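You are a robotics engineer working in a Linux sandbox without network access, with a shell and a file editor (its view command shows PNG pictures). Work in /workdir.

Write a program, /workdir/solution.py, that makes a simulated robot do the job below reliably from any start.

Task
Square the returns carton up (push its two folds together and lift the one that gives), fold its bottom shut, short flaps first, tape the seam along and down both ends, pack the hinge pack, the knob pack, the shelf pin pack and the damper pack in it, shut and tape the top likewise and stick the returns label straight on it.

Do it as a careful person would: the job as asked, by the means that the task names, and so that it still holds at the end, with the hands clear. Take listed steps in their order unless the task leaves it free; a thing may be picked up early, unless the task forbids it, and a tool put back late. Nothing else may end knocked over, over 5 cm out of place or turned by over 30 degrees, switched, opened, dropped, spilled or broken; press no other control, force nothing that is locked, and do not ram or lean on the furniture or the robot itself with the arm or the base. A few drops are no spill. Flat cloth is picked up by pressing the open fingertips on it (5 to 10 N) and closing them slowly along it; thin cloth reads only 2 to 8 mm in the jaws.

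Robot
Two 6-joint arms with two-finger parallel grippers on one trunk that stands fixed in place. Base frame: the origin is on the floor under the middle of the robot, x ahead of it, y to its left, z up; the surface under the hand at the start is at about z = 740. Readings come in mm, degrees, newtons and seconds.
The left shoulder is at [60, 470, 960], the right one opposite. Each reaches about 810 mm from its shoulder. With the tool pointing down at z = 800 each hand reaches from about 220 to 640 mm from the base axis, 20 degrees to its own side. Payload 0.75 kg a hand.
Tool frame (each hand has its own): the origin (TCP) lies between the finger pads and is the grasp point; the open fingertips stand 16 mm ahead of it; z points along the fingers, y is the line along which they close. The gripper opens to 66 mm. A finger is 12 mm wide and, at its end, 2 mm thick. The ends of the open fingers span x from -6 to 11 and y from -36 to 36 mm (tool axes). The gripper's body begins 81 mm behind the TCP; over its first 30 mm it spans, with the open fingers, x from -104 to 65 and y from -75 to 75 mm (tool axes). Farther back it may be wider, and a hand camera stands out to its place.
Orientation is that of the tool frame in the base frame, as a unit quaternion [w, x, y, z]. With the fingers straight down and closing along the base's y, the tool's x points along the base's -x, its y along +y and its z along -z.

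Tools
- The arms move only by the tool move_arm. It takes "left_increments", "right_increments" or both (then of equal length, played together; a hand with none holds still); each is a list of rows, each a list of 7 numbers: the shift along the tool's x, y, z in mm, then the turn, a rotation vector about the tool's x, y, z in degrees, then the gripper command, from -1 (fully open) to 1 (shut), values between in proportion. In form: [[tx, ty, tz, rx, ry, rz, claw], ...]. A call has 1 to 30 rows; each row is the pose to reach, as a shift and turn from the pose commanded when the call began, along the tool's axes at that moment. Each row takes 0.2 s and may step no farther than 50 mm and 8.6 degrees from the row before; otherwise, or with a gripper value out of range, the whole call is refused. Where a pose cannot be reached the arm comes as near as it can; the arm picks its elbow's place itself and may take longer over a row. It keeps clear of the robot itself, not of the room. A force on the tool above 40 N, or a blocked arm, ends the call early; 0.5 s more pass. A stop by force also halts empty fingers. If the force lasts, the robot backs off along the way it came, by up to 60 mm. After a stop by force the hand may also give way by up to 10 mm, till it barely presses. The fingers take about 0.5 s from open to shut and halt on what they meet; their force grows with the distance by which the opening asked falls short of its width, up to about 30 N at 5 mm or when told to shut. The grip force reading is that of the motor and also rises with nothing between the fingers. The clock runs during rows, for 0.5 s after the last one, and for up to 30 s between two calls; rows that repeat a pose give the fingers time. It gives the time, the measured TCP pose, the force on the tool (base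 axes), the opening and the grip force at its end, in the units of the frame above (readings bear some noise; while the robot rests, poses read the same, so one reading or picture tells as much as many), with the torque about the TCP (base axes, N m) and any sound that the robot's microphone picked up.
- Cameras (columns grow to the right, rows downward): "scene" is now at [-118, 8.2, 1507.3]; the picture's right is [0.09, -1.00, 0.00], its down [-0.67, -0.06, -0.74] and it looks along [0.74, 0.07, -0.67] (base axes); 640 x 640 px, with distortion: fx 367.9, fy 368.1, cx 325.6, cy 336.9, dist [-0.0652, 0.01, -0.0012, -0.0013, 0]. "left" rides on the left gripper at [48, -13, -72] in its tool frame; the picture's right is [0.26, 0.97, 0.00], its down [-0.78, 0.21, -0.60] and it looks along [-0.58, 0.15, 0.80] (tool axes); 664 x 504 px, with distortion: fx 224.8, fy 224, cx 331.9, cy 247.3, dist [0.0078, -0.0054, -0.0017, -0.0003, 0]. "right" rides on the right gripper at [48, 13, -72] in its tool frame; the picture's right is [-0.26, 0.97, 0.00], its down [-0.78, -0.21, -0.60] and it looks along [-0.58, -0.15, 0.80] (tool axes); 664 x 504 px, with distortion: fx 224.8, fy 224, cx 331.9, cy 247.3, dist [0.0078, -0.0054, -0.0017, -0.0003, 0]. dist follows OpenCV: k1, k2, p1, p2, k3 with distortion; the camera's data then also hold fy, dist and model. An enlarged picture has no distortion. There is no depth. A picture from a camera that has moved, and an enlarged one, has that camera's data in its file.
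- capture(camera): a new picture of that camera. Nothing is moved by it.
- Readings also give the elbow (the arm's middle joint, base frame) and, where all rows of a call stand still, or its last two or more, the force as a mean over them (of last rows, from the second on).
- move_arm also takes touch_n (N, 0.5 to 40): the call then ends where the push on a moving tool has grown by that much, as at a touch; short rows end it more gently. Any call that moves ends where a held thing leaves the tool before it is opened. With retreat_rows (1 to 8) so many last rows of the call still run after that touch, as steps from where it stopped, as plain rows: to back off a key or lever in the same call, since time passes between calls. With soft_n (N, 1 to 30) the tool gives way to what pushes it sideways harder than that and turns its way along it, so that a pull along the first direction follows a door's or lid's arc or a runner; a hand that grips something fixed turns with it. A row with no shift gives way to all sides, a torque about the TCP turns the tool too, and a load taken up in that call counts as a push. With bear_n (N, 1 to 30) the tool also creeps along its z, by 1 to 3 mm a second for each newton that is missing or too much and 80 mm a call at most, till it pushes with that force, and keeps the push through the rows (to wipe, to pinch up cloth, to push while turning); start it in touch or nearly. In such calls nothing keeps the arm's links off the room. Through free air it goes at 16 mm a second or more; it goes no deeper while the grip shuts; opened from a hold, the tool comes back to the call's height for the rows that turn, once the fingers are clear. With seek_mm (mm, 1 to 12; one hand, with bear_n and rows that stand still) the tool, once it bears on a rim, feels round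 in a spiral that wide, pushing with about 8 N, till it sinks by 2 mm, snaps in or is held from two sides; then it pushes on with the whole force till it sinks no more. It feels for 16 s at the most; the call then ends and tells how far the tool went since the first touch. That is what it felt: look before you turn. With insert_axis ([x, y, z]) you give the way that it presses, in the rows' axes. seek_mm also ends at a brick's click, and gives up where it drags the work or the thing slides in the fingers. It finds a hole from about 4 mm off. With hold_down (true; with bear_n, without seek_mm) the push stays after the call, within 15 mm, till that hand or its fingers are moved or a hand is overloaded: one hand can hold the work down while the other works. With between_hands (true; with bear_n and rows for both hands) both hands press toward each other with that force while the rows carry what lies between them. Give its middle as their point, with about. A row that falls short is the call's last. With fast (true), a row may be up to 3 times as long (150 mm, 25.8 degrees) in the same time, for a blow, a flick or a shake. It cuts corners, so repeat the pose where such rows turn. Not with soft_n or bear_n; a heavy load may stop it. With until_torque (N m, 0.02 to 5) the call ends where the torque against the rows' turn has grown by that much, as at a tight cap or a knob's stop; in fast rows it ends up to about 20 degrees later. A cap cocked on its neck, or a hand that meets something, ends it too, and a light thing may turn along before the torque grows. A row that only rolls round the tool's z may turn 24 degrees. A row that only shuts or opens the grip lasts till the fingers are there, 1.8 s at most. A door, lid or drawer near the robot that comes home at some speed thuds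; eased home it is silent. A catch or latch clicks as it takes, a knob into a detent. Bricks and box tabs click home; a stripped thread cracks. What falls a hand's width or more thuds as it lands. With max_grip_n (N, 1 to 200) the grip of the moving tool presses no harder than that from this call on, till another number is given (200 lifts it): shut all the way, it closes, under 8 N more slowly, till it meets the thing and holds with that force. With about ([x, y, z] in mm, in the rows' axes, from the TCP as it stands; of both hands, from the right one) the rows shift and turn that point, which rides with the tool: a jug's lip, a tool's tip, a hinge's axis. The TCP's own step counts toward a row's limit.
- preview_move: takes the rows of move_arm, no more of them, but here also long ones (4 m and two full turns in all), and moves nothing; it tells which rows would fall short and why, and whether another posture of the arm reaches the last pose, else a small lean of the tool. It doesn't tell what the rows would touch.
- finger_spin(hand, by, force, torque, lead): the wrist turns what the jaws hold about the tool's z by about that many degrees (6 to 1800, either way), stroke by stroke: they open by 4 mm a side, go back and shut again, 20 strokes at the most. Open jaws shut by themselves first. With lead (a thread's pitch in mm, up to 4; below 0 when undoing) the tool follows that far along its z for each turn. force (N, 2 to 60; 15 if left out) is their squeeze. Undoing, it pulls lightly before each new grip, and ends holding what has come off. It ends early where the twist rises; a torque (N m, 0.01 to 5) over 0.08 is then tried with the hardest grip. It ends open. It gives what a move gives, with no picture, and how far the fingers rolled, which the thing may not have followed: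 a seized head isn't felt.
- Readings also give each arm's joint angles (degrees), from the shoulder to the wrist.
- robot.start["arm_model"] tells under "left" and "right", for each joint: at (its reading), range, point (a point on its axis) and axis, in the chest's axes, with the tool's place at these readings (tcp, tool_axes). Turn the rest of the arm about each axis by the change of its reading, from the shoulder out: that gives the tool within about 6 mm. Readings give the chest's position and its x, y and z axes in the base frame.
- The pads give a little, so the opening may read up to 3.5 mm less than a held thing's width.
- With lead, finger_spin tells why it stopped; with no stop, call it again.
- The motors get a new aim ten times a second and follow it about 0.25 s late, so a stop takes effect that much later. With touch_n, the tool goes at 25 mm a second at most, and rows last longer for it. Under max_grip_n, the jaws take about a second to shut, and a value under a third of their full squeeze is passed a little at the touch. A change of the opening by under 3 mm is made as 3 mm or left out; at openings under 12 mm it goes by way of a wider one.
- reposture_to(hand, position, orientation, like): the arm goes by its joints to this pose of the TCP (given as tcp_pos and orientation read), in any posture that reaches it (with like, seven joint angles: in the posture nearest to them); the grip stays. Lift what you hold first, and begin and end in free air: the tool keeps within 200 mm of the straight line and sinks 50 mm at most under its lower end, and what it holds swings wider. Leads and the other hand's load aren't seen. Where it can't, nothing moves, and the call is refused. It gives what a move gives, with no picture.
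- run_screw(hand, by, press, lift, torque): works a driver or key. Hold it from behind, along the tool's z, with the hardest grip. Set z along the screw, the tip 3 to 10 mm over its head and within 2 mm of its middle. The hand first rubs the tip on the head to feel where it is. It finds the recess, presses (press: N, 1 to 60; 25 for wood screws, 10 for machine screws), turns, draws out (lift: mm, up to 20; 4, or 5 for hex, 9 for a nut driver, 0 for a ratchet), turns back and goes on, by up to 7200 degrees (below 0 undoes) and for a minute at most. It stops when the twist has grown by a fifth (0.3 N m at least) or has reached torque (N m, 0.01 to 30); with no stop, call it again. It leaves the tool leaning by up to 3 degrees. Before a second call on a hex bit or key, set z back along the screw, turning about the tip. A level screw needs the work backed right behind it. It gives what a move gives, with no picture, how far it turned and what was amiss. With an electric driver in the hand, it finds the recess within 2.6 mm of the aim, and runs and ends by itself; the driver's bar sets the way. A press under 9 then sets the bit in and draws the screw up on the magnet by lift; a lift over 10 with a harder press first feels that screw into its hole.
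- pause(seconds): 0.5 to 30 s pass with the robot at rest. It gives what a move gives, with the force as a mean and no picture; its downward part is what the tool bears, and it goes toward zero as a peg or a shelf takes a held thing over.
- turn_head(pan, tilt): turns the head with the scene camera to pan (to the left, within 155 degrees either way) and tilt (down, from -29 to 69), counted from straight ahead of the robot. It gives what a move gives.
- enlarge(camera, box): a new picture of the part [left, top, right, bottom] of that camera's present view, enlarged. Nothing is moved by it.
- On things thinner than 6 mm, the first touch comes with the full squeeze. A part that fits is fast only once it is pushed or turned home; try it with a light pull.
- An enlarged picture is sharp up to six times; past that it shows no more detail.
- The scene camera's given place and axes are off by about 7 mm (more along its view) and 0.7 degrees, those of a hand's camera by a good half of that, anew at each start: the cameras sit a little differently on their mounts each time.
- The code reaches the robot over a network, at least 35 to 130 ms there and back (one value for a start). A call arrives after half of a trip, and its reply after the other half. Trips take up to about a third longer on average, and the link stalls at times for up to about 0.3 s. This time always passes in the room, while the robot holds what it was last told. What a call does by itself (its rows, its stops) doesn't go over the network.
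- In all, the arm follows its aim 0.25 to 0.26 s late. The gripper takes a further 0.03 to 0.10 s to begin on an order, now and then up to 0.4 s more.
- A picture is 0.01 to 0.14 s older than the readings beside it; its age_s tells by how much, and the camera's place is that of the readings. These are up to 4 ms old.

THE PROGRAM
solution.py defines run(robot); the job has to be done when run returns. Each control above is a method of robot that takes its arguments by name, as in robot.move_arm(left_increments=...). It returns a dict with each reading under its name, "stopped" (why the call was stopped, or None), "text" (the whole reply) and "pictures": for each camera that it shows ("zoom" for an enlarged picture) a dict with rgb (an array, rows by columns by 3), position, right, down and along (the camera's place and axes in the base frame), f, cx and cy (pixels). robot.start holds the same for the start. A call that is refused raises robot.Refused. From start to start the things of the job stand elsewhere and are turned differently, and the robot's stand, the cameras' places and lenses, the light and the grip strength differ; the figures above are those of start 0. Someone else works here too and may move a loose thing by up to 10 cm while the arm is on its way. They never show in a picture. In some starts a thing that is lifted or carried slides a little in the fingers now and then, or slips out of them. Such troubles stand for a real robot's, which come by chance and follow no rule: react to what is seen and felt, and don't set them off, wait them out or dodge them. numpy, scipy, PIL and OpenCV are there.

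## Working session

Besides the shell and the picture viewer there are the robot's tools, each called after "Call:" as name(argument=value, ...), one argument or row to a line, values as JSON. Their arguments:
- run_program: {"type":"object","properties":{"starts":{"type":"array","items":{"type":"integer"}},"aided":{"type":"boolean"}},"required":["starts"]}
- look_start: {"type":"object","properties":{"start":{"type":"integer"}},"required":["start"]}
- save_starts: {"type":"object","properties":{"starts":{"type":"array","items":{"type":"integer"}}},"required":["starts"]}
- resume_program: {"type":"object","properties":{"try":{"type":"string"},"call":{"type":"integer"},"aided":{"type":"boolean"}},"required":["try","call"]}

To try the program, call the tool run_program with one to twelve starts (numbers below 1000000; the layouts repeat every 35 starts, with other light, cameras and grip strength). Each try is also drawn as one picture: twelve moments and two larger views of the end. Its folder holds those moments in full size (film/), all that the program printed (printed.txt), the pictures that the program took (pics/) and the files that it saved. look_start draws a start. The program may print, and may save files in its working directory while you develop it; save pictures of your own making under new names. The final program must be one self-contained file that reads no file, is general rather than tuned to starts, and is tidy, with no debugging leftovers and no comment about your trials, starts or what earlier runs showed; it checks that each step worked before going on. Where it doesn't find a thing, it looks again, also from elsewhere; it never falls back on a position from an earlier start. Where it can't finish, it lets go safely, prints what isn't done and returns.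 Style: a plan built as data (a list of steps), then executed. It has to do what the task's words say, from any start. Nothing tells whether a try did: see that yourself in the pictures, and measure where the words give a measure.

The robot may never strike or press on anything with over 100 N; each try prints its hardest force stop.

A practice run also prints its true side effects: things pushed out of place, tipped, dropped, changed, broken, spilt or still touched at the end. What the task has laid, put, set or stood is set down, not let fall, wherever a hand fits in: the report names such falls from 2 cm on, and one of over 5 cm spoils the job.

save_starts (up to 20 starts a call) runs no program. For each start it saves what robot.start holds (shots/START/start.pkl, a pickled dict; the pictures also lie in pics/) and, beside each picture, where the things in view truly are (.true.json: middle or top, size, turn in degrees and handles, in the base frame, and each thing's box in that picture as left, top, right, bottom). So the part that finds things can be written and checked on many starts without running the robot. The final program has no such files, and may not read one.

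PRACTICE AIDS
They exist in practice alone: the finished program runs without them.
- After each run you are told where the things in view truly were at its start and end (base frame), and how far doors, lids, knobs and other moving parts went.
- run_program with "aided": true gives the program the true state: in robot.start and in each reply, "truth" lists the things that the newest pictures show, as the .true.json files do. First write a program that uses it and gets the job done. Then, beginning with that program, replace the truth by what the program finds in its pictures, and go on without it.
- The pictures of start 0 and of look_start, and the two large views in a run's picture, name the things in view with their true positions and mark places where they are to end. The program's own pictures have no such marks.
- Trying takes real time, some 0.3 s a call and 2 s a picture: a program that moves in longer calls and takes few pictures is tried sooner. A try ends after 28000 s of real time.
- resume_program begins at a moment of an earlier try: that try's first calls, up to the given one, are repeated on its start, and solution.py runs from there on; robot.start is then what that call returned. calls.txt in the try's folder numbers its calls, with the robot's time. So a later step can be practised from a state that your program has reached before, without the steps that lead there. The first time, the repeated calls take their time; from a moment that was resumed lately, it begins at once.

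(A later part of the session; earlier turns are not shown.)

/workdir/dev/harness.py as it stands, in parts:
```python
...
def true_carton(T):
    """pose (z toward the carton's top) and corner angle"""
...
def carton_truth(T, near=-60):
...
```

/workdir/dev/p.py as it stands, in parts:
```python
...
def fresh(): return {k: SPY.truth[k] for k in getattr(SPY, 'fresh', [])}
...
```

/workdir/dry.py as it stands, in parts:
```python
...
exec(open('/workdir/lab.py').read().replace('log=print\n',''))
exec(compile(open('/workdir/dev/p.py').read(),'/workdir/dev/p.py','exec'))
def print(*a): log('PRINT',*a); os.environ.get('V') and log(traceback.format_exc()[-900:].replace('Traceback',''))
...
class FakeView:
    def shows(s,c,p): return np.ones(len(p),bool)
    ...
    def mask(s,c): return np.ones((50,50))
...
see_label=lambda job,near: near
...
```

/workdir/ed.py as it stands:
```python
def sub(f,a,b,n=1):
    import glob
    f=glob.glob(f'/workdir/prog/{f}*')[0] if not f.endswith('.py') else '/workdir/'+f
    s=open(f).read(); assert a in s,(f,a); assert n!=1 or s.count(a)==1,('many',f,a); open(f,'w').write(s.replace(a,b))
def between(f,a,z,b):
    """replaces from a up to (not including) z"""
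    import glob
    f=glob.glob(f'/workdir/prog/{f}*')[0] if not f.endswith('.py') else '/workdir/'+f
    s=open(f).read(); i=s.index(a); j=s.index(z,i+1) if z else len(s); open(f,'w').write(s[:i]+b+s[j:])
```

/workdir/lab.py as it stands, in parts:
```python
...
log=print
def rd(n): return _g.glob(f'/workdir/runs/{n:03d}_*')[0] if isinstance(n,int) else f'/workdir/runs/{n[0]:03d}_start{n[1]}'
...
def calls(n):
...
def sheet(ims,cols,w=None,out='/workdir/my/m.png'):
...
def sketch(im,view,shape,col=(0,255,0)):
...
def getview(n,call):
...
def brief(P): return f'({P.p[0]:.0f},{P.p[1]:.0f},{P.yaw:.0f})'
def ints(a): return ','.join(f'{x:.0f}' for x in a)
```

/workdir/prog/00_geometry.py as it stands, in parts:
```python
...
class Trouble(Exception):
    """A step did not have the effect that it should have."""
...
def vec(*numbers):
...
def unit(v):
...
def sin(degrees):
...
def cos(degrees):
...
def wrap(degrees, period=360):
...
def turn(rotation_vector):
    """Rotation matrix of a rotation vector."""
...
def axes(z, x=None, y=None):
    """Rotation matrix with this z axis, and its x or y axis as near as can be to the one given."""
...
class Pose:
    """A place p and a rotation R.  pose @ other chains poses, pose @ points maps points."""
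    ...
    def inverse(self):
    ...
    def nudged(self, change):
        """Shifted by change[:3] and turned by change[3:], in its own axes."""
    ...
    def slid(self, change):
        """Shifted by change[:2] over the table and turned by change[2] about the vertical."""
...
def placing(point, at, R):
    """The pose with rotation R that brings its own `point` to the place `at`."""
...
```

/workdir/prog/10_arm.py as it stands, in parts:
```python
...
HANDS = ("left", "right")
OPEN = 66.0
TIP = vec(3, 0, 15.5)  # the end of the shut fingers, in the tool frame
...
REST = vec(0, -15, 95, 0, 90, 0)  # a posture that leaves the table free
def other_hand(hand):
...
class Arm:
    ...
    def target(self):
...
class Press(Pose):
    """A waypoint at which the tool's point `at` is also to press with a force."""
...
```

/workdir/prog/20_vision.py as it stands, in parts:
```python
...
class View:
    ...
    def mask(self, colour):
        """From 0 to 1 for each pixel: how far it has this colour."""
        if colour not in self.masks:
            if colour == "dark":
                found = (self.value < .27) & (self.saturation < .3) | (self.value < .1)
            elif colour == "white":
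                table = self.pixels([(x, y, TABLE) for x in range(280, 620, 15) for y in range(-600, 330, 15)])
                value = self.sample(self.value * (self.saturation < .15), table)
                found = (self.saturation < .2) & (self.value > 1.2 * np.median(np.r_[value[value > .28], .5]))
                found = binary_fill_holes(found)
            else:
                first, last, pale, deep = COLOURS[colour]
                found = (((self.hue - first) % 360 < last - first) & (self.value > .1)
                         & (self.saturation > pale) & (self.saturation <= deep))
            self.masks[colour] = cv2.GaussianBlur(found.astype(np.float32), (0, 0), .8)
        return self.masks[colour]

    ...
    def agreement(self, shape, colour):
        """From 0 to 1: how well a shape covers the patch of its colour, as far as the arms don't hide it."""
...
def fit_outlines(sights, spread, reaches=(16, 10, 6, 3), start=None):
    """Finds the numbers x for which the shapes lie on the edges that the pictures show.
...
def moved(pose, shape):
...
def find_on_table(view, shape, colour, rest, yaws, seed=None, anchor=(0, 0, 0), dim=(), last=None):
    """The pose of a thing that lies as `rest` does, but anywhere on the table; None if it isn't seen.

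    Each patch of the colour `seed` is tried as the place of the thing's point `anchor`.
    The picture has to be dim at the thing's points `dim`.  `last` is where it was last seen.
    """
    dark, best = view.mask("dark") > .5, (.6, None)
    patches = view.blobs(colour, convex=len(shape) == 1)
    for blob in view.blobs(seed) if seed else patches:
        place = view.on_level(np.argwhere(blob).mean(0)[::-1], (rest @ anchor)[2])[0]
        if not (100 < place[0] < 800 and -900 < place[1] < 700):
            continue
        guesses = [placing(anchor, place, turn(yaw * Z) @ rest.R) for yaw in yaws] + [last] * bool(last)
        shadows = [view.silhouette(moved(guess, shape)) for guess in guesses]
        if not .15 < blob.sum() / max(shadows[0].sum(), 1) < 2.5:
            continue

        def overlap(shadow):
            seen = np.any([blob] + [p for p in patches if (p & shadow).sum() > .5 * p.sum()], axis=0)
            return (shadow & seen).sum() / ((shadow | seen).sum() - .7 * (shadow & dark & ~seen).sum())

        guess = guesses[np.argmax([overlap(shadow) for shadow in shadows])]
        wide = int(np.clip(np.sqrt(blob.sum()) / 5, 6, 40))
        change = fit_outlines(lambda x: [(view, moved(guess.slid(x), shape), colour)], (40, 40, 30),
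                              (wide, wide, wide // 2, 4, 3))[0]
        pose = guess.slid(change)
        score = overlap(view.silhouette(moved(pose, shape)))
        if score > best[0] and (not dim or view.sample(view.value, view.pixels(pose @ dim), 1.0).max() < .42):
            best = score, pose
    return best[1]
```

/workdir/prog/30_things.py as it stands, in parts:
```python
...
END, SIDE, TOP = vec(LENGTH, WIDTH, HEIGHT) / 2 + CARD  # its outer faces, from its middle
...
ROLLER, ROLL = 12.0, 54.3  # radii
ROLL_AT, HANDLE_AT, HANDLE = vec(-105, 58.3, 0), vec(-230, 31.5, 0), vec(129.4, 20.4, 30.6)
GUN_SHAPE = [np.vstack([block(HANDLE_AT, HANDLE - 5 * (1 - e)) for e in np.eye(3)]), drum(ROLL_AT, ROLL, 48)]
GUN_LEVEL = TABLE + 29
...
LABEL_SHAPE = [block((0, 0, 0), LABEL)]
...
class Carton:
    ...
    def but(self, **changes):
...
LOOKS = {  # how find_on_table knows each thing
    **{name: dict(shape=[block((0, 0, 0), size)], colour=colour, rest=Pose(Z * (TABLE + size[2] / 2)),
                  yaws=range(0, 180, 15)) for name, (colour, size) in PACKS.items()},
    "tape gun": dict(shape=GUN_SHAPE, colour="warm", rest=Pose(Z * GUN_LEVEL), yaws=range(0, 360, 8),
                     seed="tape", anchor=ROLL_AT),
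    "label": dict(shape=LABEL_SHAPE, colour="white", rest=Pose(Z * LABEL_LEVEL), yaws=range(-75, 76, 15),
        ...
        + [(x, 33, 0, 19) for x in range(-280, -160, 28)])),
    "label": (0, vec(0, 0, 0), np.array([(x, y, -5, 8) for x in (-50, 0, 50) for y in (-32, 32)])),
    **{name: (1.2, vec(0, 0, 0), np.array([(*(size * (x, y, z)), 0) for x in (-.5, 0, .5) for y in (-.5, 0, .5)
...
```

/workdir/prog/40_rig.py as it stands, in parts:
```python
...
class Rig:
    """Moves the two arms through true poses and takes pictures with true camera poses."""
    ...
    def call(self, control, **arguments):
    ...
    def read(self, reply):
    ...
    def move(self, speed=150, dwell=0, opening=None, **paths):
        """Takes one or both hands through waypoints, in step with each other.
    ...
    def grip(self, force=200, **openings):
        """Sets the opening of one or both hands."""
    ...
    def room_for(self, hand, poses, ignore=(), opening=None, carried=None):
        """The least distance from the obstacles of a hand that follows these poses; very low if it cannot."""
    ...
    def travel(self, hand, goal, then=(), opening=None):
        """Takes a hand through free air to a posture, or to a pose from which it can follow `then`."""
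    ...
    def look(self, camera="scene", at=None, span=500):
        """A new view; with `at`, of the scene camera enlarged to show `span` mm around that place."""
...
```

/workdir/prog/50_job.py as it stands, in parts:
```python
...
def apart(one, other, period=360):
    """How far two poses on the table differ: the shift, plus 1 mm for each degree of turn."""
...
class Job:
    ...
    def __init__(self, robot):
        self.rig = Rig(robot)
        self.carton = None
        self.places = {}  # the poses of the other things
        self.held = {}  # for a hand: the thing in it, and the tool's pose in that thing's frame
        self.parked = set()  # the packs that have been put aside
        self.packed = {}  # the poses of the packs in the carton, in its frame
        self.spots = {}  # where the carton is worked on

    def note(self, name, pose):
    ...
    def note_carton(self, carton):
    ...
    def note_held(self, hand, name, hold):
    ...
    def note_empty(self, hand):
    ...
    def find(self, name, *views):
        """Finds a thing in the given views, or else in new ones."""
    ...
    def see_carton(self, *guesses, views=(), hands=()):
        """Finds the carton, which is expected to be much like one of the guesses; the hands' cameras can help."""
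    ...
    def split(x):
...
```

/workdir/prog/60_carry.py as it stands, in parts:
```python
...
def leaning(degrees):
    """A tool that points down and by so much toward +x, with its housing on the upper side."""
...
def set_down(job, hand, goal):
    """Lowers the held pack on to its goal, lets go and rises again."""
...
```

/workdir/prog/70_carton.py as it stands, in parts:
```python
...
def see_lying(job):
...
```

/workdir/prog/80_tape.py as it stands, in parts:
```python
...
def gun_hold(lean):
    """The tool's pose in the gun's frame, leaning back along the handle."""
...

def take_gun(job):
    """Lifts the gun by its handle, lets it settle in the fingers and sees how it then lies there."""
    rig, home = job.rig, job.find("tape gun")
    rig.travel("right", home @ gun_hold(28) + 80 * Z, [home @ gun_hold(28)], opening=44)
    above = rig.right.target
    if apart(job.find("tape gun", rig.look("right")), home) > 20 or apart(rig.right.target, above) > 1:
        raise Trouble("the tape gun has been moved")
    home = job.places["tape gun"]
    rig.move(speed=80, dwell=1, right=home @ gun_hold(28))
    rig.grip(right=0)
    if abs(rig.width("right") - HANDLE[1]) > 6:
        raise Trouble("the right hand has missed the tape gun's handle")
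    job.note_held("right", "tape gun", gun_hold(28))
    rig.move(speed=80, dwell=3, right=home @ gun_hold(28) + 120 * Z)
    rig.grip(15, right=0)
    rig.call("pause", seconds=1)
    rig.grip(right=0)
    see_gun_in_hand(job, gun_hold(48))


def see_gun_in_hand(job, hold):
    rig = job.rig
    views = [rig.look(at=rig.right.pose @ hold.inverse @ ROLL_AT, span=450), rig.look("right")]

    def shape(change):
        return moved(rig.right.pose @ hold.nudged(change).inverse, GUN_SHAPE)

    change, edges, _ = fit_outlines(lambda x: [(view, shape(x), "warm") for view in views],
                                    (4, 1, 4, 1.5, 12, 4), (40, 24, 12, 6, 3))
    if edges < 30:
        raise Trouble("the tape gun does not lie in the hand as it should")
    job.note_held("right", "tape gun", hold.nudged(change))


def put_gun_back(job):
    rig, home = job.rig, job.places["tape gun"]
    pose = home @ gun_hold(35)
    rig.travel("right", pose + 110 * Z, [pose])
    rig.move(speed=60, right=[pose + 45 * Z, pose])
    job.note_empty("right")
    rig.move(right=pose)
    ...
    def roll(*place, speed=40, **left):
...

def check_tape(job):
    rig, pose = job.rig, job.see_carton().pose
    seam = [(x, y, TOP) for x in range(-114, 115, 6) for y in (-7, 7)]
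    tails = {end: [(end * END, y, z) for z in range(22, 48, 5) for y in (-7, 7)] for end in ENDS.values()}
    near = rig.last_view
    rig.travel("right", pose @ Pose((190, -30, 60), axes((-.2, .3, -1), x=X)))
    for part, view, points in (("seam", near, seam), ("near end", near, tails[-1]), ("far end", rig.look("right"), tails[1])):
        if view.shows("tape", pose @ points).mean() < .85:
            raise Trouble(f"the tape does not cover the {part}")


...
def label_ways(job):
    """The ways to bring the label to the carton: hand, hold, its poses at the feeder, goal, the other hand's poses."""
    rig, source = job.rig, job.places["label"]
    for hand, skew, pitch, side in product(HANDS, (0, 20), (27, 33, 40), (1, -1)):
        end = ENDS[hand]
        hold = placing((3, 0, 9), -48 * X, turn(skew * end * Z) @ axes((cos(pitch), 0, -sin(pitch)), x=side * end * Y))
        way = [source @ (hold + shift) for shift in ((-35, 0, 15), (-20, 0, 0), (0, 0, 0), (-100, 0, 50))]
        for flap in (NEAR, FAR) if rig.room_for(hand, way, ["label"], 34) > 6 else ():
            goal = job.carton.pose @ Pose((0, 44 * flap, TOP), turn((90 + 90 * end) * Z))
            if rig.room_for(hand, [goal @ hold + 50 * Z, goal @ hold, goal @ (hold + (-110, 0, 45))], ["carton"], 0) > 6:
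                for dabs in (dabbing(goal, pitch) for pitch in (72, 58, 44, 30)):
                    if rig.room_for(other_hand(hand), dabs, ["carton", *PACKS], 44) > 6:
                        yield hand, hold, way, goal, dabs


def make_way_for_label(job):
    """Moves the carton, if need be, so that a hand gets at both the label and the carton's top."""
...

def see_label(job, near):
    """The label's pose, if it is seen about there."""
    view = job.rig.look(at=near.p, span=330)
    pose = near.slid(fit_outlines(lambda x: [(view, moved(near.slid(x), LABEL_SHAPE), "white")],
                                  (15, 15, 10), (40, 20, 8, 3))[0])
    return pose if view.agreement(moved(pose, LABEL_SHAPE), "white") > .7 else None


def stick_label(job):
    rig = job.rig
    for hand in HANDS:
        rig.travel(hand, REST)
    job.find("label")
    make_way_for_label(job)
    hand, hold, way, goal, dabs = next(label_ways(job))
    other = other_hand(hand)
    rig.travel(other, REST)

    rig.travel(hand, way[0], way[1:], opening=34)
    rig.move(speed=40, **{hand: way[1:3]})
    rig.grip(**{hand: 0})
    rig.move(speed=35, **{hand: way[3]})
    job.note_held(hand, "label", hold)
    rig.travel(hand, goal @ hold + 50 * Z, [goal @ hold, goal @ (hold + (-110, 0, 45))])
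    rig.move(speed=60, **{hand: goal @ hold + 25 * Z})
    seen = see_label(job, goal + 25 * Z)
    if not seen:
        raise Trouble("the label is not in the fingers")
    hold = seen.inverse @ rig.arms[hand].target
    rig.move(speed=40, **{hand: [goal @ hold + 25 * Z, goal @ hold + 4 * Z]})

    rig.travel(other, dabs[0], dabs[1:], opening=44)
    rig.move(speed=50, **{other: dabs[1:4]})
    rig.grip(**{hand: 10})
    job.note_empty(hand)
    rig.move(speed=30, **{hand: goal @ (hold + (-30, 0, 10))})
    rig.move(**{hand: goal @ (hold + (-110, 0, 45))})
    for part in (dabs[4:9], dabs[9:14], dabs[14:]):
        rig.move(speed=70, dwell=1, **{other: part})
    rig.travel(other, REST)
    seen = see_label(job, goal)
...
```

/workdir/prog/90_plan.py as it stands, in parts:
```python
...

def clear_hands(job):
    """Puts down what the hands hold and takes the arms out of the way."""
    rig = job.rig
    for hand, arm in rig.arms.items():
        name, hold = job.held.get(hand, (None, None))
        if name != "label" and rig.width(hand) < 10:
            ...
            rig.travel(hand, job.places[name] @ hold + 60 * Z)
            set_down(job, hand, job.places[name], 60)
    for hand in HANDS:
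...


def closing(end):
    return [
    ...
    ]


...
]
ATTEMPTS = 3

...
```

Call:
resume_program(
  try="058_start9",
  call=151,
  aided=true,
)

```text
start 9: the program ran to its end; ended at 511 s after 96 calls; force stops 0; side effects: returns carton back bottom is still touched; returns carton front bottom is still touched; returns gun is still touched; picture: runs/059_start9/film.png
truly, at the start (base frame, mm): hinge pack middle [273.0, 87.0, 759.0], turned -94.0 degrees; returns carton inside top [385.0, -50.0, 828.0], turned -107.0 degrees; knob pack middle [321.0, 217.0, 758.0], turned 163.0 degrees; shelf pin pack middle [447.0, 145.0, 755.0], turned -165.0 degrees; damper pack middle [484.0, 280.0, 756.0], turned 73.0 degrees; returns label middle [606.0, 58.0, 815.0], turned -73.0 degrees; returns carton back bottom flap middle [288.0, -198.0, 752.0], turned to 0.0 degrees (shut 90.0, open 0.0); returns carton front bottom flap middle [337.0, -36.0, 742.0], turned to 0.0 degrees (shut 90.0, open 0.0); returns carton left bottom flap middle [351.0, -3.0, 749.0], turned to 0.0 degrees (shut 90.0, open 0.0); returns carton back wall middle [378.0, -226.0, 752.0], turned to 178.0 degrees (shut 90.0, open 0.0); returns carton left wall middle [437.0, -29.0, 749.0], turned to 2.0 degrees (shut 90.0, open 0.0); returns carton back top flap middle [468.0, -253.0, 752.0], turned to 0.0 degrees (shut 90.0, open 0.0); returns carton front top flap middle [517.0, -90.0, 742.0], turned to 0.0 degrees (shut 90.0, open 0.0); returns carton left top flap middle [523.0, -56.0, 749.0], turned to 0.0 degrees (shut 90.0, open 0.0); label feeder middle [631.0, 66.0, 777.0], turned -73.0 degrees
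truly, at the end (base frame, mm): returns carton middle [342.0, -213.0, 876.0], turned -34.0 degrees; hinge pack middle [291.0, 307.0, 759.0], turned 180.0 degrees; returns carton inside top [391.0, -141.0, 921.0], turned -34.0 degrees; knob pack middle [321.0, 217.0, 758.0], turned 163.0 degrees; shelf pin pack middle [447.0, 145.0, 755.0], turned -165.0 degrees; damper pack middle [484.0, 280.0, 756.0], turned 73.0 degrees; returns label middle [606.0, 58.0, 815.0], turned -73.0 degrees; returns carton left bottom flap middle [327.0, -100.0, 923.0], turned to 90.0 degrees (shut 90.0, open 0.0); returns carton left wall middle [293.0, -75.0, 876.0], turned to 87.7 degrees (shut 90.0, open 0.0); red tape gun middle [500.0, -182.0, 1094.0], turned -117.0 degrees; returns carton front bottom flap middle [366.0, -177.0, 927.0], turned to 90.3 degrees (shut 90.0, open 0.0); returns carton back bottom flap middle [421.0, -109.0, 927.0], turned to 90.3 degrees (shut 90.0, open 0.0); returns carton back wall middle [445.0, -73.0, 876.0], turned to 92.3 degrees (shut 90.0, open 0.0); returns carton left top flap middle [293.0, -75.0, 786.0], turned to -0.0 degrees (shut 90.0, open 0.0); returns carton right bottom flap middle [459.0, -186.0, 923.0], turned to 90.0 degrees (shut 90.0, open 0.0); returns carton front top flap middle [344.0, -211.0, 783.0], turned to 4.0 degrees (shut 90.0, open 0.0)
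truly, parts that move: returns carton back bottom flap turns from 90 (shut) to 0 (open) degrees: 0 at the start, -1.4 to 90.3 on the way, 90.3 at the end; returns carton front bottom flap turns from 90 (shut) to 0 (open) degrees: 0 at the start, -1.3 to 90.3 on the way, 90.3 at the end; returns carton left bottom flap turns from 90 (shut) to 0 (open) degrees: 0 at the start, 0 to 104.2 on the way, 90 at the end; returns carton back wall turns from 90 (shut) to 0 (open) degrees: 178 at the start, 61.5 to 178 on the way, 92.3 at the end; returns carton left wall turns from 90 (shut) to 0 (open) degrees: 2 at the start, 2 to 118.5 on the way, 87.7 at the end; returns carton back top flap turns from 90 (shut) to 0 (open) degrees: 0 at the start, -7.5 to 6.2 on the way, 0.7 at the end; returns carton front top flap turns from 90 (shut) to 0 (open) degrees: 0 at the start, -4 to 11.8 on the way, 4 at the end; returns carton left top flap turns from 90 (shut) to 0 (open) degrees: 0 at the start, 0 to 0 on the way, -0 at the end
```

```bash
cd /workdir && grep -v 'move_arm: heard' runs/059_start9/log.txt | cut -c1-150
```

```text
  #152 tape gun (572,-602,9) None
  #155 tape gun (573,-599,10) err(1.0,1.9,0.1)
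  #163 hold [-3.6  0.2 -0.3] [-0.1  0.1 -0. ] w 22.0 err [1.2 1.1 0.2] [ 1.1  0.5 -1.5]
  #164 carton (398,-139,-34) c88 [52,89,52,89] err(1.2,-1.3,0.1) c88 [52,89,52,89]
far 0 read 138,0,12 true 135,0,13 tilt 90 yaw 144 Fz -7 F1 2.0 w22.0 
far 1.5 read 138,-1,19 true 138,1,21 tilt 91 yaw 144 Fz -6 F1 2.1 w22.0 
far 3 read 137,-0,16 true 137,2,18 tilt 91 yaw 144 Fz -7 F1 0.9 w22.0 
far 4.5 read 134,-0,14 true 137,1,16 tilt 91 yaw 145 Fz -8 F1 2.7 w22.0 
far 6 read 127,2,14 true 138,3,14 tilt 91 yaw 146 Fz -8 F1 4.5 w22.8 
far 7.5 read 122,3,15 true 139,7,13 tilt 91 yaw 146 Fz -8 F1 3.1 w23.6 
far 9 read 114,4,19 true 140,4,15 tilt 90 yaw 158 Fz -8 F1 4.6 w23.9 rip
-32 88 0 read 96,-35,70 true 95,-40,66 tilt 89 yaw -45 Fz 9 F1 2.0 w22.0  | 
-26 88 0 read 95,-29,70 true 94,-34,64 tilt 89 yaw -56 Fz 10 F1 2.7 w22.0  | 
-20 88 0 read 95,-22,70 true 92,-30,64 tilt 89 yaw -64 Fz 8 F1 3.1 w22.0  | 
-15 88 0 read 96,-16,70 true 91,-22,64 tilt 89 yaw -59 Fz 10 F1 2.7 w22.0  | 
-10 88 0 read 95,-12,70 true 90,-20,64 tilt 88 yaw -79 Fz 10 F1 3.1 w22.0  | 
0 88 -9 read 93,-4,68 true 88,-22,67 tilt 75 yaw -119 Fz 7 F1 1.6 w22.0 snap, rip | 
0 65 -9 read 71,-5,67 true 68,-31,67 tilt 74 yaw -69 Fz 4 F1 0.5 w22.0  | 
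0 65 -6 read 74,-5,67 true 73,-31,66 tilt 76 yaw -64 Fz 4 F1 0.2 w22.0  | 
0 65 -4 read 72,-5,67 true 71,-35,68 tilt 77 yaw -61 Fz 5 F1 0.6 w22.0  | 
0 65 -2 read 74,-5,67 true 76,-34,68 tilt 79 yaw -57 Fz 6 F1 1.7 w22.0  | 
0 75 9 read 76,-5,71 true 76,-33,63 tilt 90 yaw -34 Fz 8 F1 2.2 w22.0  | 
0 75 6 read 74,-5,70 true 74,-37,66 tilt 86 yaw -46 Fz 8 F1 1.8 w22.0  | 
0 75 3 read 75,-4,68 true 74,-39,66 tilt 82 yaw -60 Fz 6 F1 1.7 w22.0  | 
32 88 0 read 70,29,65 true 66,-13,66 tilt 77 yaw -116 Fz 8 F1 1.4 w22.0 rip | rip
```

View /workdir/runs/059_start9/a.png

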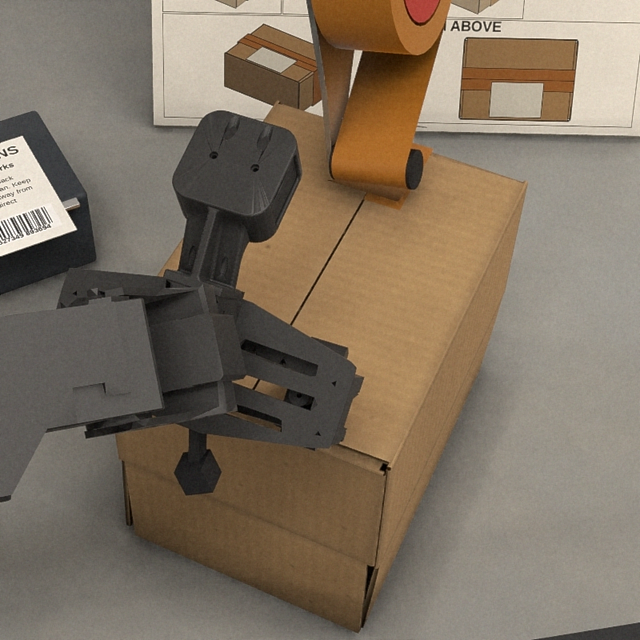

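```bash
cd /workdir && sed -n '/^-22/,$p' runs/058_start9/log.txt | cut -c1-120 | sed 's/move_arm: heard://' | tail -32
```

```text
-22 tape the top #356 t832
  #357 tape gun (578,-602,10) err(1.2,-0.9,-0.1)?
  #361 tape gun (578,-598,10) err(1.0,2.4,0.5)
  #369 hold [-4.6  0.2 -1.6] [-0.2  0.1 -0.1] w 22.0 err [ 1.   1.4 -0.4] [ 1.1  0.2 -1.4]
  #370 carton (397,-138,-35) c92 [51,89,52,89] err(0.3,-0.9,-0.0) c92 [52,0,52,89]
#377  rip
#378  snap, rip
#381  rip
#386  snap, rip, rip, rip
#388  rip
#391  snap
  #401 carton (399,-140,-35) c92 [90,90,90,90] err(0.7,-0.5,0.0) c92 [90,90,90,90]
PRINT tape the top: the tape does not cover the seam
  #409 tape gun (588,-597,11) err(0.8,-3.0,-0.9)
  #412 tape gun (588,-594,12) err(0.8,0.5,-0.4)
  #420 hold [-4.   0.1 -3.8] [-0.1  1.4 -0.3] w 22.0 err [0.6 1.4 0.2] [ 1.   0.1 -0.7]
  #421 carton (399,-140,-35) c92 [90,90,90,90] err(0.6,-0.5,0.1) c92 [90,90,0,0]
#428  rip
#429  snap, rip
#432  rip
#437  snap
  #455 carton (400,-144,-34) c92 [90,90,90,90] err(0.7,-0.5,0.1) c92 [90,90,90,90]
PRINT tape the top: the tape does not cover the seam
  #463 tape gun (426,-453,148) err(-172.7,139.6,-43.5)
PRINT tape the top: the right hand cannot work at [ 569. -577.  763.]
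GAVE UP
```

```bash
cd /workdir && cat > /tmp/t9.py <<'E'
exec(open('/workdir/lab.py').read())
for n,name,k,r in calls((58,0)):
    if 399<=n<=409:
        T={t['name']:t for t in r['truth']}; g=T.get('returns label')
        print(n,name,ints(r.get('left_tcp_pos',[0])),r.get('left_gripper_width'),g and (g['centre'],g['yaw'],g['tilt'],g['foot_top_z']),r.get('heard',''))
E
python3 /tmp/t9.py
cat > /tmp/t11.py <<'E'
exec(open('/workdir/lab.py').read())
import re,time
def true_place(name, T):
    k = {'tape gun': 'red tape gun', 'label': 'returns label'}.get(name, name)
    if k not in T: return None
    P = Pose(T[k]['centre'], turn((T[k]['yaw'] + 90 * (name == 'label')) * Z))
    return P @ Pose((141.5, -50, 0)) if name == 'tape gun' else P
ims=[]
for s in (12,5,0):
    R=(58,s); L=open(rd(R)+'/log.txt').read(); last=None
    for m in list(re.finditer(r'#(\d+) tape gun \((.*?)\) (.*)',L))[1:3]:
        v=getview(R,int(m[1])); x,y,yaw=map(float,m[2].split(',')); P=Pose((x,y,GUN_LEVEL),turn(yaw*Z))
        print(s,m[0],v.camera)
        im=v.rgb.copy(); Q=true_place('tape gun',v.T)
        if last:
            ch=fit_outlines(lambda x:[(v,moved(last.slid(x),GUN_SHAPE),'warm')],(20,20,6),(40,24,12,6,3))[0]; P=last.slid(ch)
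            print('   local',brief(P),Q and brief(Q),v.agreement(moved(P,GUN_SHAPE),'warm'))
        ims.append(sketch(im,v,moved(P,GUN_SHAPE))); last=P
sheet(ims,3,430)
E
python3 /tmp/t11.py
```

```text
399 enlarge 0 None ([595.0, 180.0, 815.0], -90.0, 0, [814.0, 816.0]) 
400 move_arm 504,200,831 34.3 ([595.0, 180.0, 815.0], -90.0, 0, [814.0, 816.0]) 
401 move_arm 537,200,816 34.3 ([595.0, 180.0, 815.0], -90.0, 0, [814.0, 816.0]) 
402 move_arm 538,199,821 3.4 ([596.0, 180.0, 817.0], -90.0, 0, [815.0, 819.0]) 
403 move_arm 439,199,866 0.0 ([486.0, 181.0, 833.0], -89.0, 41, [799.0, 868.0]) 
404 move_arm 338,-133,895 0.0 ([375.0, -175.0, 871.0], -122.0, 30, [845.0, 898.0]) 
405 move_arm 338,-132,872 0.0 ([378.0, -177.0, 859.0], -122.0, 15, [845.0, 874.0]) 
406 enlarge 0 None ([378.0, -177.0, 859.0], -122.0, 15, [845.0, 874.0]) 
407 move_arm 368,470,1122 0.0 ([376.0, 477.0, 1061.0], 177.0, 93, [998.0, 1124.0]) 
408 reposture_to 368,470,1122 0.0 ([376.0, 476.0, 1061.0], 177.0, 93, [998.0, 1124.0]) 
409 reposture_to 368,470,1122 0.0 ([376.0, 476.0, 1061.0], 177.0, 93, [998.0, 1124.0]) 
12 #190 tape gun (559,-643,10) err(-13.1,7.9,0.3)? scene
12 #193 tape gun (412,-499,136) err(-159.8,151.7,-54.5) right
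   local (559,-657,8) (572,-651,10) 0.9367067606802156
5 #212 tape gun (615,-732,11) err(-6.6,19.1,1.4)? scene
5 #215 tape gun (463,-597,143) err(-158.7,153.8,-47.5) right
   local (625,-747,10) (622,-751,10) 0.9279358646815259
0 #160 tape gun (611,-542,11) err(-10.7,8.6,0.9)? scene
0 #163 tape gun (615,-546,10) err(-7.3,4.9,0.2) right
   local (615,-546,10) (622,-551,10) 0.9486062959367633
```

View /workdir/my/m.png

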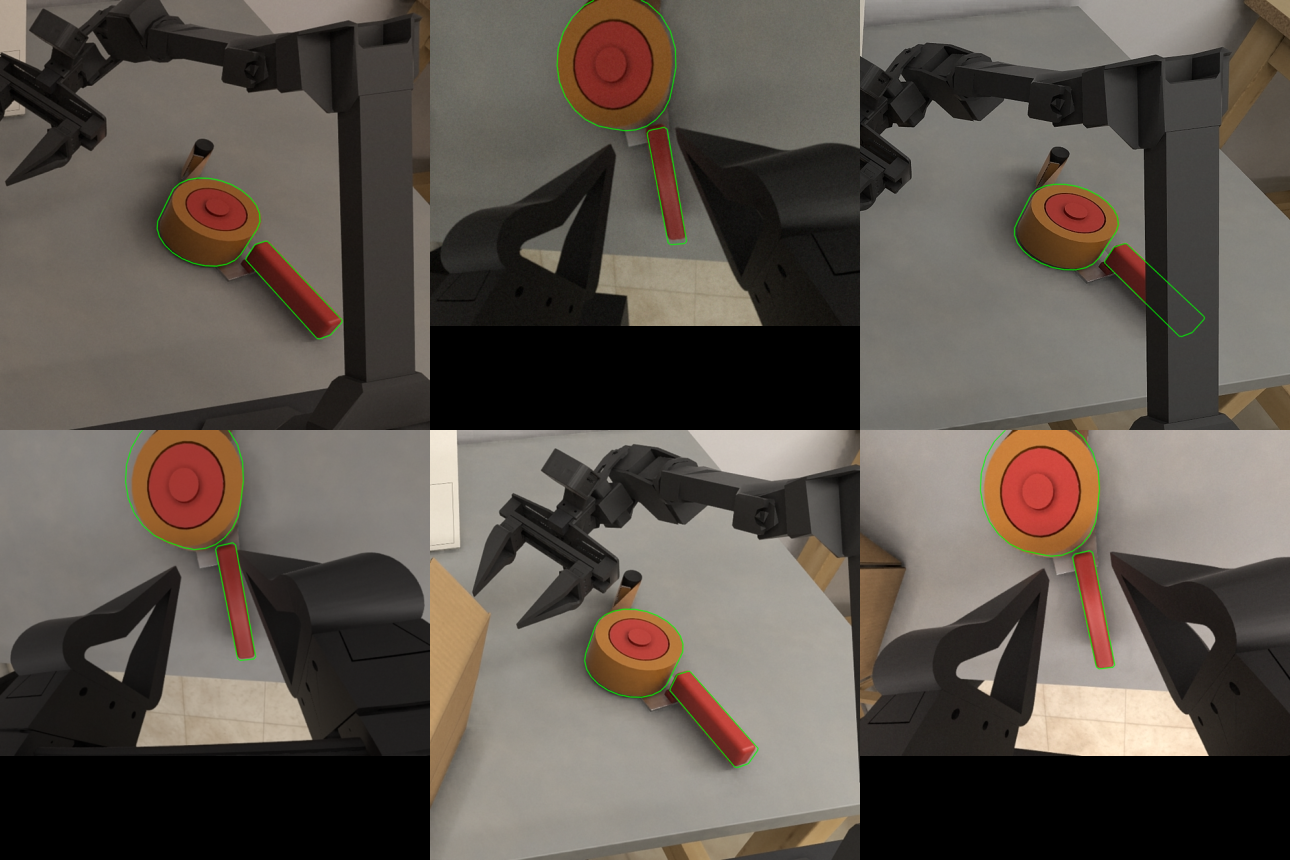

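```bash
cd /workdir && cat > /tmp/e.py <<'E'
from ed import *
sub('20','''            if colour == "dark":
''','''            if colour == "gun":
                found = np.maximum(self.mask("tape"), self.mask("red"))
            elif colour == "dark":
''')
between('20','''    dark, best = view.mask''','''    patches =''','''    def refined(guess, wide):
        return guess.slid(fit_outlines(lambda x: [(view, moved(guess.slid(x), shape), colour)], (40, 40, 30),
                                       (wide, wide, wide // 2, 4, 3))[0])

    if last:
        pose = refined(last, 30)
        if view.agreement(moved(pose, shape), colour) > .86:
            return pose
    dark, best = view.mask("dark") > .5, (.6, None)
''')
between('20','''        guess = guesses[np.argmax''','''        score = overlap''','''        pose = refined(guesses[np.argmax([overlap(shadow) for shadow in shadows])],
                       int(np.clip(np.sqrt(blob.sum()) / 5, 6, 40)))
''')
between('80','def take_gun','def check_tape','''def take_gun(job):
    """Lifts the gun by its handle, lets it settle in the fingers and sees how it then lies there."""
    rig, home = job.rig, job.find("tape gun")
    hold = max(map(gun_hold, (28, 36, 44, 20)), key=lambda hold: np.isfinite(
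        rig.room_for("right", [home @ hold + 120 * Z, home @ hold])))
    rig.travel("right", home @ hold + 80 * Z, [home @ hold], opening=44)
    above = rig.right.target
    if apart(job.find("tape gun", rig.look("right")), home) > 30 or apart(rig.right.target, above) > 1:
        raise Trouble("the tape gun has been moved")
    grasp = job.places["tape gun"] @ hold
    rig.move(speed=80, dwell=1, right=[grasp + 60 * Z, grasp])
    rig.grip(right=0)
    if abs(rig.width("right") - HANDLE[1]) > 6:
        raise Trouble("the right hand has missed the tape gun's handle")
    job.note_held("right", "tape gun", hold)
    rig.move(speed=80, dwell=3, right=grasp + 120 * Z)
    rig.grip(15, right=0)
    rig.call("pause", seconds=1)
    rig.grip(right=0)
    see_gun_in_hand(job, gun_hold(48))


def see_gun_in_hand(job, hold):
    rig = job.rig
    views = [rig.look(at=rig.right.pose @ hold.inverse @ ROLL_AT, span=450), rig.look("right")]

    def shape(change):
        return moved(rig.right.pose @ hold.nudged(change).inverse, GUN_SHAPE)

    change, edges, _ = fit_outlines(lambda x: [(view, shape(x), "gun") for view in views],
                                    (4, 1, 4, 1.5, 12, 4), (40, 24, 12, 6, 3))
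    if edges < 30:
        raise Trouble("the tape gun does not lie in the hand as it should")
    job.note_held("right", "tape gun", hold.nudged(change))


def put_gun_back(job):
    rig, home = job.rig, job.places["tape gun"]
    pose = home @ (gun_hold(35) - 8 * X)  # the gun slides forward as it lies down
    rig.travel("right", pose + 110 * Z, [pose])
    rig.move(speed=60, right=[pose + 45 * Z, pose])
    job.note_empty("right")
    rig.move(right=pose)
    rig.grip(right=44)
    job.note("tape gun", home)
    rig.move(right=pose + 90 * Z)


def roller(job, x, z, tilt, force=0 * X, y=0, pry=0):
    """The right hand with the gun's roller at a place on the carton.

    The long handle pries the jaws open and so turns in them; the hand makes up for it by the angle `pry`.
    """
    pose, hold = job.carton.pose, job.held["right"][1]
    tool = pose @ Pose((x, y, z), axes(-Y, x=cos(tilt) * X - sin(tilt) * Z)) @ hold
    way = np.sign(np.cross(hold.inverse.p, force @ pose.R.T @ tool.R)[2])
    return Press(tool @ Pose(R=turn(way * pry * Z)), pose.R @ force, hold.inverse.p)


def stroke(job, places, force, y=0, pressing=False):
    """Rolls tape on through places (x, z, tilt), and once more if it is not heard to come off the roll.

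    Gives the angle by which the gun has pried.
    """
    rig, clear, pry = job.rig, np.r_[-12 * unit(force)[::2], 0], 0
    silent = set(range(1, len(places)))
    for again in range(3):
        if again:
            rig.move(speed=70, right=[roller(job, *places[-1]), roller(job, *places[-1] + clear)])
        if again or not pressing:
            rig.move(speed=70, right=roller(job, *places[0] + clear))
            see_gun_in_hand(job, job.held["right"][1])
            width = rig.width("right")
            rig.move(speed=40, right=[roller(job, *places[0] + clear, y=y), roller(job, *places[0], y=y)])
            rig.move(speed=40, right=roller(job, *places[0], force, y))
            pry = 9.5 * np.sqrt(np.clip(rig.width("right") - width - .25, 0, 2)) + 2 * again * bool(force[0])
        for k in range(1, len(places)):
            if force[2]:
                places[:, 1] += .6 * np.clip(rig.right.pose.p[2] - rig.right.target.p[2], -8, 8)
            rig.heard = ""
            rig.move(speed=40, right=roller(job, *places[k], force, y, pry))
            silent -= {k} if "rip" in rig.heard else set()
        if not silent:
            break
    return pry


def run_gun(job):
    """Rolls the tape up the far end, along the seam and down the near end, while the left hand holds the flaps."""
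    rig, pose = job.rig, job.carton.pose
    end, top, tail = END + ROLLER, TOP + ROLLER, 7 if job.packed else -2
    on_seam = pose @ placing(TIP, (-76, 0, TOP), leaning(38))
    beside = pose @ placing(TIP, (-40, 60, TOP), axes((.5, -.87, -1.05), x=Z))
    rig.travel("left", on_seam + 75 * Z, [on_seam], opening=OPEN)
    rig.move(speed=60, dwell=1, left=Press(on_seam, -16 * Z))
    if (pose.inverse @ rig.left.pose @ TIP)[2] > TOP + 10:
        raise Trouble("the flaps do not go flat")
    job.note_carton(job.carton.but(upper=90))

    rig.travel("right", roller(job, end + 35, 30, 98), [roller(job, 0, top, 75), roller(job, -end, 0, 38)])
    rig.move(left=Press(on_seam, pose.R @ (2, 0, -20)))
    stroke(job, vec((end, tail, 110), (end, 42, 106)), -7 * X, -3)
    rig.move(speed=60, right=[roller(job, end + 6, 44, 104), roller(job, end + 6, top + 12, 94)],
             left=Press(on_seam, -18 * Z))
    stroke(job, np.linspace((114, top, 80), (34, top, 78), 3), -9 * Z, 3)

    rig.move(speed=80, left=[on_seam, on_seam + pose.R @ (-20, 0, 50)])
    rig.travel("left", beside + 50 * Z, [beside], opening=0)
    rig.move(speed=60, left=[beside, Press(beside, -18 * Z)])
    level = (pose.inverse @ rig.right.target @ job.held["right"][1].inverse).p[2]
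    stroke(job, np.linspace((34, level, 78), (-116, level, 66), 4), -9 * Z, 3, pressing=True)
    rig.move(speed=60, right=[roller(job, -116, level + 8, 62), roller(job, -end - 12, level + 8, 40)],
             left=Press(beside, pose.R @ (-2, 0, -18)))
    pry = stroke(job, vec((-end, 33, 24), (-end, tail, 27)), 7 * X, 2)

    rig.heard = ""
    for tilt in (40, 46, 51, 56, 61):  # tips the blade into the tape
        if "snap" not in rig.heard:
            rig.move(speed=50, right=roller(job, -END - max(ROLLER, 29 * sin(tilt - 24.4)), tail, tilt, 6 * X, 2, pry))
    rig.move(speed=50, right=roller(job, -end - 10, tail, 50), left=Press(beside, -18 * Z))
    rig.move(speed=80, right=[roller(job, -end - 45, 10, 56), roller(job, -end - 45, 60, 60, y=-170)])
    rig.move(left=[beside, beside + pose.R @ (0, 40, 60)])


''')
between('80','def see_label',None,'''def see_label(job, near):
    """The label's pose, if it is seen about there; fingers may hide its first half."""
    view = job.rig.look(at=near.p, span=330)
    change, edges, _ = fit_outlines(lambda x: [(view, moved(near.slid(x), LABEL_SHAPE), "white")],
                                    (15, 15, 10), (40, 20, 8, 3))
    pose = near.slid(change)
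    white = view.shows("white", pose @ [(x, y, 0) for x in range(10, 51, 10) for y in range(-30, 31, 10)])
    return pose if edges > 25 and white.mean() > .6 else None


def peel_label(job):
    """Draws the label off its feeder."""
    rig = job.rig
    for hand in HANDS:
        rig.travel(hand, REST)
    source = job.find("label")
    make_way_for_label(job)
    hand, hold, way, *job.label_goal = next(label_ways(job))
    rig.travel(other_hand(hand), REST)
    rig.travel(hand, way[0], way[1:], opening=34)
    if apart(see_label(job, source) or Pose(), source) > 12:
        raise Trouble("the label feeder has been moved")
    rig.move(speed=40, **{hand: way[1:3]})
    rig.grip(**{hand: 0})
    job.note_held(hand, "label", hold)
    rig.move(speed=35, **{hand: way[3]})


def stick_label(job):
    """Lays the label on a long flap, far end first, and has the other hand press it on."""
    rig = job.rig
    if not job.held:
        peel_label(job)
    (hand, (_, hold)), = job.held.items()
    other, (goal, dabs) = other_hand(hand), job.label_goal
    rig.travel(hand, goal @ (hold + (28, 0, 85)), [goal @ hold, goal @ (hold + (-110, 0, 45))])
    rig.move(speed=60, **{hand: goal @ hold + 10 * Z})
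    seen = see_label(job, goal + 2 * Z)
    job.note_empty(hand)
    if not seen:
        raise Trouble("the label is not in the fingers")
    hold = seen.inverse @ (goal + 2 * Z) @ hold
    rig.move(speed=40, **{hand: [goal @ hold + 10 * Z, goal @ hold + 4 * Z]})

    rig.travel(other, dabs[0], dabs[1:], opening=44)
    rig.move(speed=50, **{other: dabs[1:4]})
    rig.grip(**{hand: 10})
    rig.move(speed=30, **{hand: goal @ (hold + (-30, 0, 10))})
    rig.move(**{hand: goal @ (hold + (-110, 0, 45))})
    for part in (dabs[4:9], dabs[9:14], dabs[14:]):
        rig.move(speed=70, dwell=1, **{other: part})
    for hand in (other, hand):
        rig.travel(hand, REST)
    seen = see_label(job, goal)
    if not seen or abs(wrap(seen.yaw - job.see_carton().pose.yaw, 180)) > 6:
        raise Trouble("the label does not lie straight on the carton")
''')
sub('80','[goal @ hold + 50 * Z, goal @ hold, goal','[goal @ (hold + (28, 0, 85)), goal @ hold, goal')
sub('30','[(x, y, -5, 8) for x in (-50, 0, 50) for y in (-32, 32)]','[(x, y, z, 8) for x, z in ((-48, 0), (-8, -30), (30, -66)) for y in (-32, 32)]')
sub('50','''        self.spots = {}''','''        self.label_goal = None  # where the label goes, and the poses that press it on
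        self.spots = {}''')
sub('90','set_down(job, hand, job.places[name], 60)','set_down(job, hand, job.places[name])')
sub('90','''def closing(end):''','''def look_again(job):
    """Finds the things anew, as they may have slipped or been moved."""
    if job.spots:
        for name in set(LOOKS) - set(job.packed) - {"label"}:
            job.find(name)
        see_lying(job) if job.carton.lying else job.see_carton()


def closing(end):''')
sub('90','''            clear_hands(job)
        except''','''            clear_hands(job)
            look_again(job)
        except''')
sub('90','ATTEMPTS = 3','ATTEMPTS = 4')
E
python3 /tmp/e.py && python3 dry.py 0 4 5 9 12 23 14 19
```

```text
0 c6d1 END #426 t1196
4 c6d1 END #424 t1166
5 c8d4 END #470 t1313
9 c6d1 END #428 t1190
12 c7d1 21:L label-4.0; END #430 t1190
23 c7d2 4:L label-6.0; 21:L label-4.0; END #447 t1254
14 c5d0 21:L label-4.0; END #414 t1172
19 c6d1 4:L label-6.0; 21:L label-4.0; END #431 t1227
```

```bash
cd /workdir && cat > /tmp/e.py <<'E'
from ed import *
sub('80','''                places[:, 1] += .6 * np.clip(rig.right.pose.p[2] - rig.right.target.p[2], -8, 8)
''','''                nose = job.held["right"][1].inverse.p
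                places[:, 1] += .6 * np.clip((rig.right.pose @ nose - rig.right.target @ nose)[2], -8, 8)
''')
s=open('dev/p.py').read()
s+='''    _mv = Rig.move
    def mv(s, *a, **k):
        h0 = len(s.heard); _mv(s, *a, **k); g = SPY.truth.get('red tape gun')
        if g and sys._getframe(1).f_code.co_name in ('stroke', 'run_gun') and s.right.effort.any() and 'right' in k:
            pose, hold = JOB.carton.pose, JOB.held['right'][1]; CT = carton_truth(SPY.truth if true_carton(fresh()) is None else fresh(), pose.yaw).pose; P = s.right.pose; G = pose.inverse @ P @ hold.inverse
            c, h = CT.inverse @ g['centre'] - G @ vec(-141.5, 50, 0), CT.inverse @ g['handles'][0] - G @ vec(-235, 32, 0)
            F, M = np.array(s.readings['right_ft_force']), np.array(s.readings['right_ft_torque'])
            f1 = (np.cross(P.p - s.right.shoulder, F) / 1000 + M)[2] / (np.cross((P @ hold.inverse).p - s.right.shoulder, pose.R[:, 0])[2] / 1000)
            log(f"    ~{SPY.n} read {ints(G.p)} true {ints(G.p + c + 1.5 * (c - h))} t{g['tilt']} Fz{F[2]:.0f} F1 {f1:.1f} w{s.width('right')} {s.heard[h0:]}")
    Rig.move = mv
'''
open('dev/p.py','w').write(s)
E
python3 /tmp/e.py; U=11 python3 build.py p 58:9 10
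```

```text
try 058_start9 call 151
```

Call:
resume_program(
  try="058_start9",
  call=151,
  aided=true,
)

```text
start 9: the program ran to its end; ended at 475 s after 60 calls; force stops 0; side effects: none; picture: runs/060_start9/film.png
truly, at the start (base frame, mm): hinge pack middle [273.0, 87.0, 759.0], turned -94.0 degrees; returns carton inside top [385.0, -50.0, 828.0], turned -107.0 degrees; knob pack middle [321.0, 217.0, 758.0], turned 163.0 degrees; shelf pin pack middle [447.0, 145.0, 755.0], turned -165.0 degrees; damper pack middle [484.0, 280.0, 756.0], turned 73.0 degrees; returns label middle [606.0, 58.0, 815.0], turned -73.0 degrees; returns carton back bottom flap middle [288.0, -198.0, 752.0], turned to 0.0 degrees (shut 90.0, open 0.0); returns carton front bottom flap middle [337.0, -36.0, 742.0], turned to 0.0 degrees (shut 90.0, open 0.0); returns carton left bottom flap middle [351.0, -3.0, 749.0], turned to 0.0 degrees (shut 90.0, open 0.0); returns carton back wall middle [378.0, -226.0, 752.0], turned to 178.0 degrees (shut 90.0, open 0.0); returns carton left wall middle [437.0, -29.0, 749.0], turned to 2.0 degrees (shut 90.0, open 0.0); returns carton back top flap middle [468.0, -253.0, 752.0], turned to 0.0 degrees (shut 90.0, open 0.0); returns carton front top flap middle [517.0, -90.0, 742.0], turned to 0.0 degrees (shut 90.0, open 0.0); returns carton left top flap middle [523.0, -56.0, 749.0], turned to 0.0 degrees (shut 90.0, open 0.0); label feeder middle [631.0, 66.0, 777.0], turned -73.0 degrees
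truly, at the end (base frame, mm): returns carton middle [345.0, -205.0, 876.0], turned -34.0 degrees; hinge pack middle [291.0, 307.0, 759.0], turned 180.0 degrees; returns carton inside top [394.0, -133.0, 921.0], turned -34.0 degrees; knob pack middle [321.0, 217.0, 758.0], turned 163.0 degrees; shelf pin pack middle [447.0, 145.0, 755.0], turned -165.0 degrees; damper pack middle [484.0, 280.0, 756.0], turned 73.0 degrees; returns label middle [606.0, 58.0, 815.0], turned -73.0 degrees; returns carton right wall middle [497.0, -203.0, 876.0], turned to 87.7 degrees (shut 90.0, open 0.0); returns carton back bottom flap middle [424.0, -101.0, 927.0], turned to 90.3 degrees (shut 90.0, open 0.0); returns carton right bottom flap middle [462.0, -178.0, 923.0], turned to 90.0 degrees (shut 90.0, open 0.0); returns carton back wall middle [448.0, -65.0, 876.0], turned to 92.3 degrees (shut 90.0, open 0.0); returns carton left bottom flap middle [330.0, -92.0, 923.0], turned to 90.0 degrees (shut 90.0, open 0.0); returns carton right top flap middle [497.0, -203.0, 787.0], turned to -0.0 degrees (shut 90.0, open 0.0); returns carton front bottom flap middle [369.0, -169.0, 927.0], turned to 90.2 degrees (shut 90.0, open 0.0); returns carton left wall middle [296.0, -67.0, 876.0], turned to 87.7 degrees (shut 90.0, open 0.0); returns carton back top flap middle [447.0, -65.0, 783.0], turned to 0.5 degrees (shut 90.0, open 0.0)
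truly, parts that move: returns carton back bottom flap turns from 90 (shut) to 0 (open) degrees: 0 at the start, 0 to 90.3 on the way, 90.3 at the end; returns carton front bottom flap turns from 90 (shut) to 0 (open) degrees: 0 at the start, 0 to 90.3 on the way, 90.2 at the end; returns carton left bottom flap turns from 90 (shut) to 0 (open) degrees: 0 at the start, 0 to 90 on the way, 90 at the end; returns carton back wall turns from 90 (shut) to 0 (open) degrees: 178 at the start, 92.3 to 178 on the way, 92.3 at the end; returns carton left wall turns from 90 (shut) to 0 (open) degrees: 2 at the start, 2 to 87.7 on the way, 87.7 at the end; returns carton back top flap turns from 90 (shut) to 0 (open) degrees: 0 at the start, -3.1 to 0.7 on the way, 0.5 at the end; returns carton front top flap turns from 90 (shut) to 0 (open) degrees: 0 at the start, 0 to 4.2 on the way, 2.4 at the end; returns carton left top flap turns from 90 (shut) to 0 (open) degrees: 0 at the start, 0 to 0 on the way, -0 at the end
```

```bash
cd /workdir && grep -v 'move_arm: heard' runs/060_start9/log.txt | cut -c1-150
```

```text
-10 tape the bottom #151 t342
  #152 tape gun (572,-602,9) None
  #155 tape gun (573,-599,10) err(0.9,1.8,0.1)
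  #163 hold [-5.7  1.2 -5.2] [0.5 2.  1.9] w 22.0 err [ 3.1  3.5 -7. ] [ 4.7  1.8 -3.8]
  #164 carton (398,-139,-34) c88 [52,89,52,89] err(1.2,-1.3,0.1) c88 [52,89,52,89]
  #172 hold [-7.7  0.4 -0.3] [0.9 0.2 1.8] w 22.0 err [ 2.4 -2.4 -3.4] [ 1.3 -1.7 -3.5]
  #179 hold [-8.5  1.7 -2.7] [-1.5  0.7  0.2] w 22.0 err [ 6.1 -1.4 -1. ] [ 3.7 -1.7 -2.2]
  #193 hold [-15.   -0.4  -3.9] [ 0.  -1.5  0.3] w 22.0 err [ 6.6 -5.7 -1.9] [ 5.7 -5.9 -2.4]
  #208 carton (398,-136,-34) c87 [90,90,90,90] err(1.5,-0.8,-0.0) c88 [90,90,90,90]
END #211 t475
```

```bash
cd /workdir && grep -c '~' runs/060_start9/log.txt; grep -n '_mv\b' solution.py | head -3; ls dev/p.py -la; head -c 300 dev/p.py; cat > /tmp/l2.py <<'E'
exec(open('/workdir/lab.py').read())
R=(60,9); ims=[]
for n in (163,172,179,193):
    for k in (n-1,n):
        v=getview(R,k); im=v.rgb.copy(); m=(v.mask('gun')>.5).astype(np.uint8)
        cv2.drawContours(im,cv2.findContours(m,cv2.RETR_LIST,cv2.CHAIN_APPROX_NONE)[0],-1,(0,255,0),1); ims.append(im)
sheet(ims[::2]+ims[1::2],4,400)
E
python3 /tmp/l2.py
```

```text
0
2074:    _mv = Rig.move
2076:        h0 = len(s.heard); _mv(s, *a, **k); g = SPY.truth.get('red tape gun')
-rw-r--r-- 1 agent agent 4298 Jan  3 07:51 dev/p.py
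def print(*a): log('PRINT', *a); builtins.print(*a)
def fresh(): return {k: SPY.truth[k] for k in getattr(SPY, 'fresh', [])}
def true_place(name, T):
    k = {'tape gun': 'red tape gun', 'label': 'returns label'}.get(name, name)
    if k not in T: return None
    P = Pose(T[k]['centre'], turn((T[k][
```

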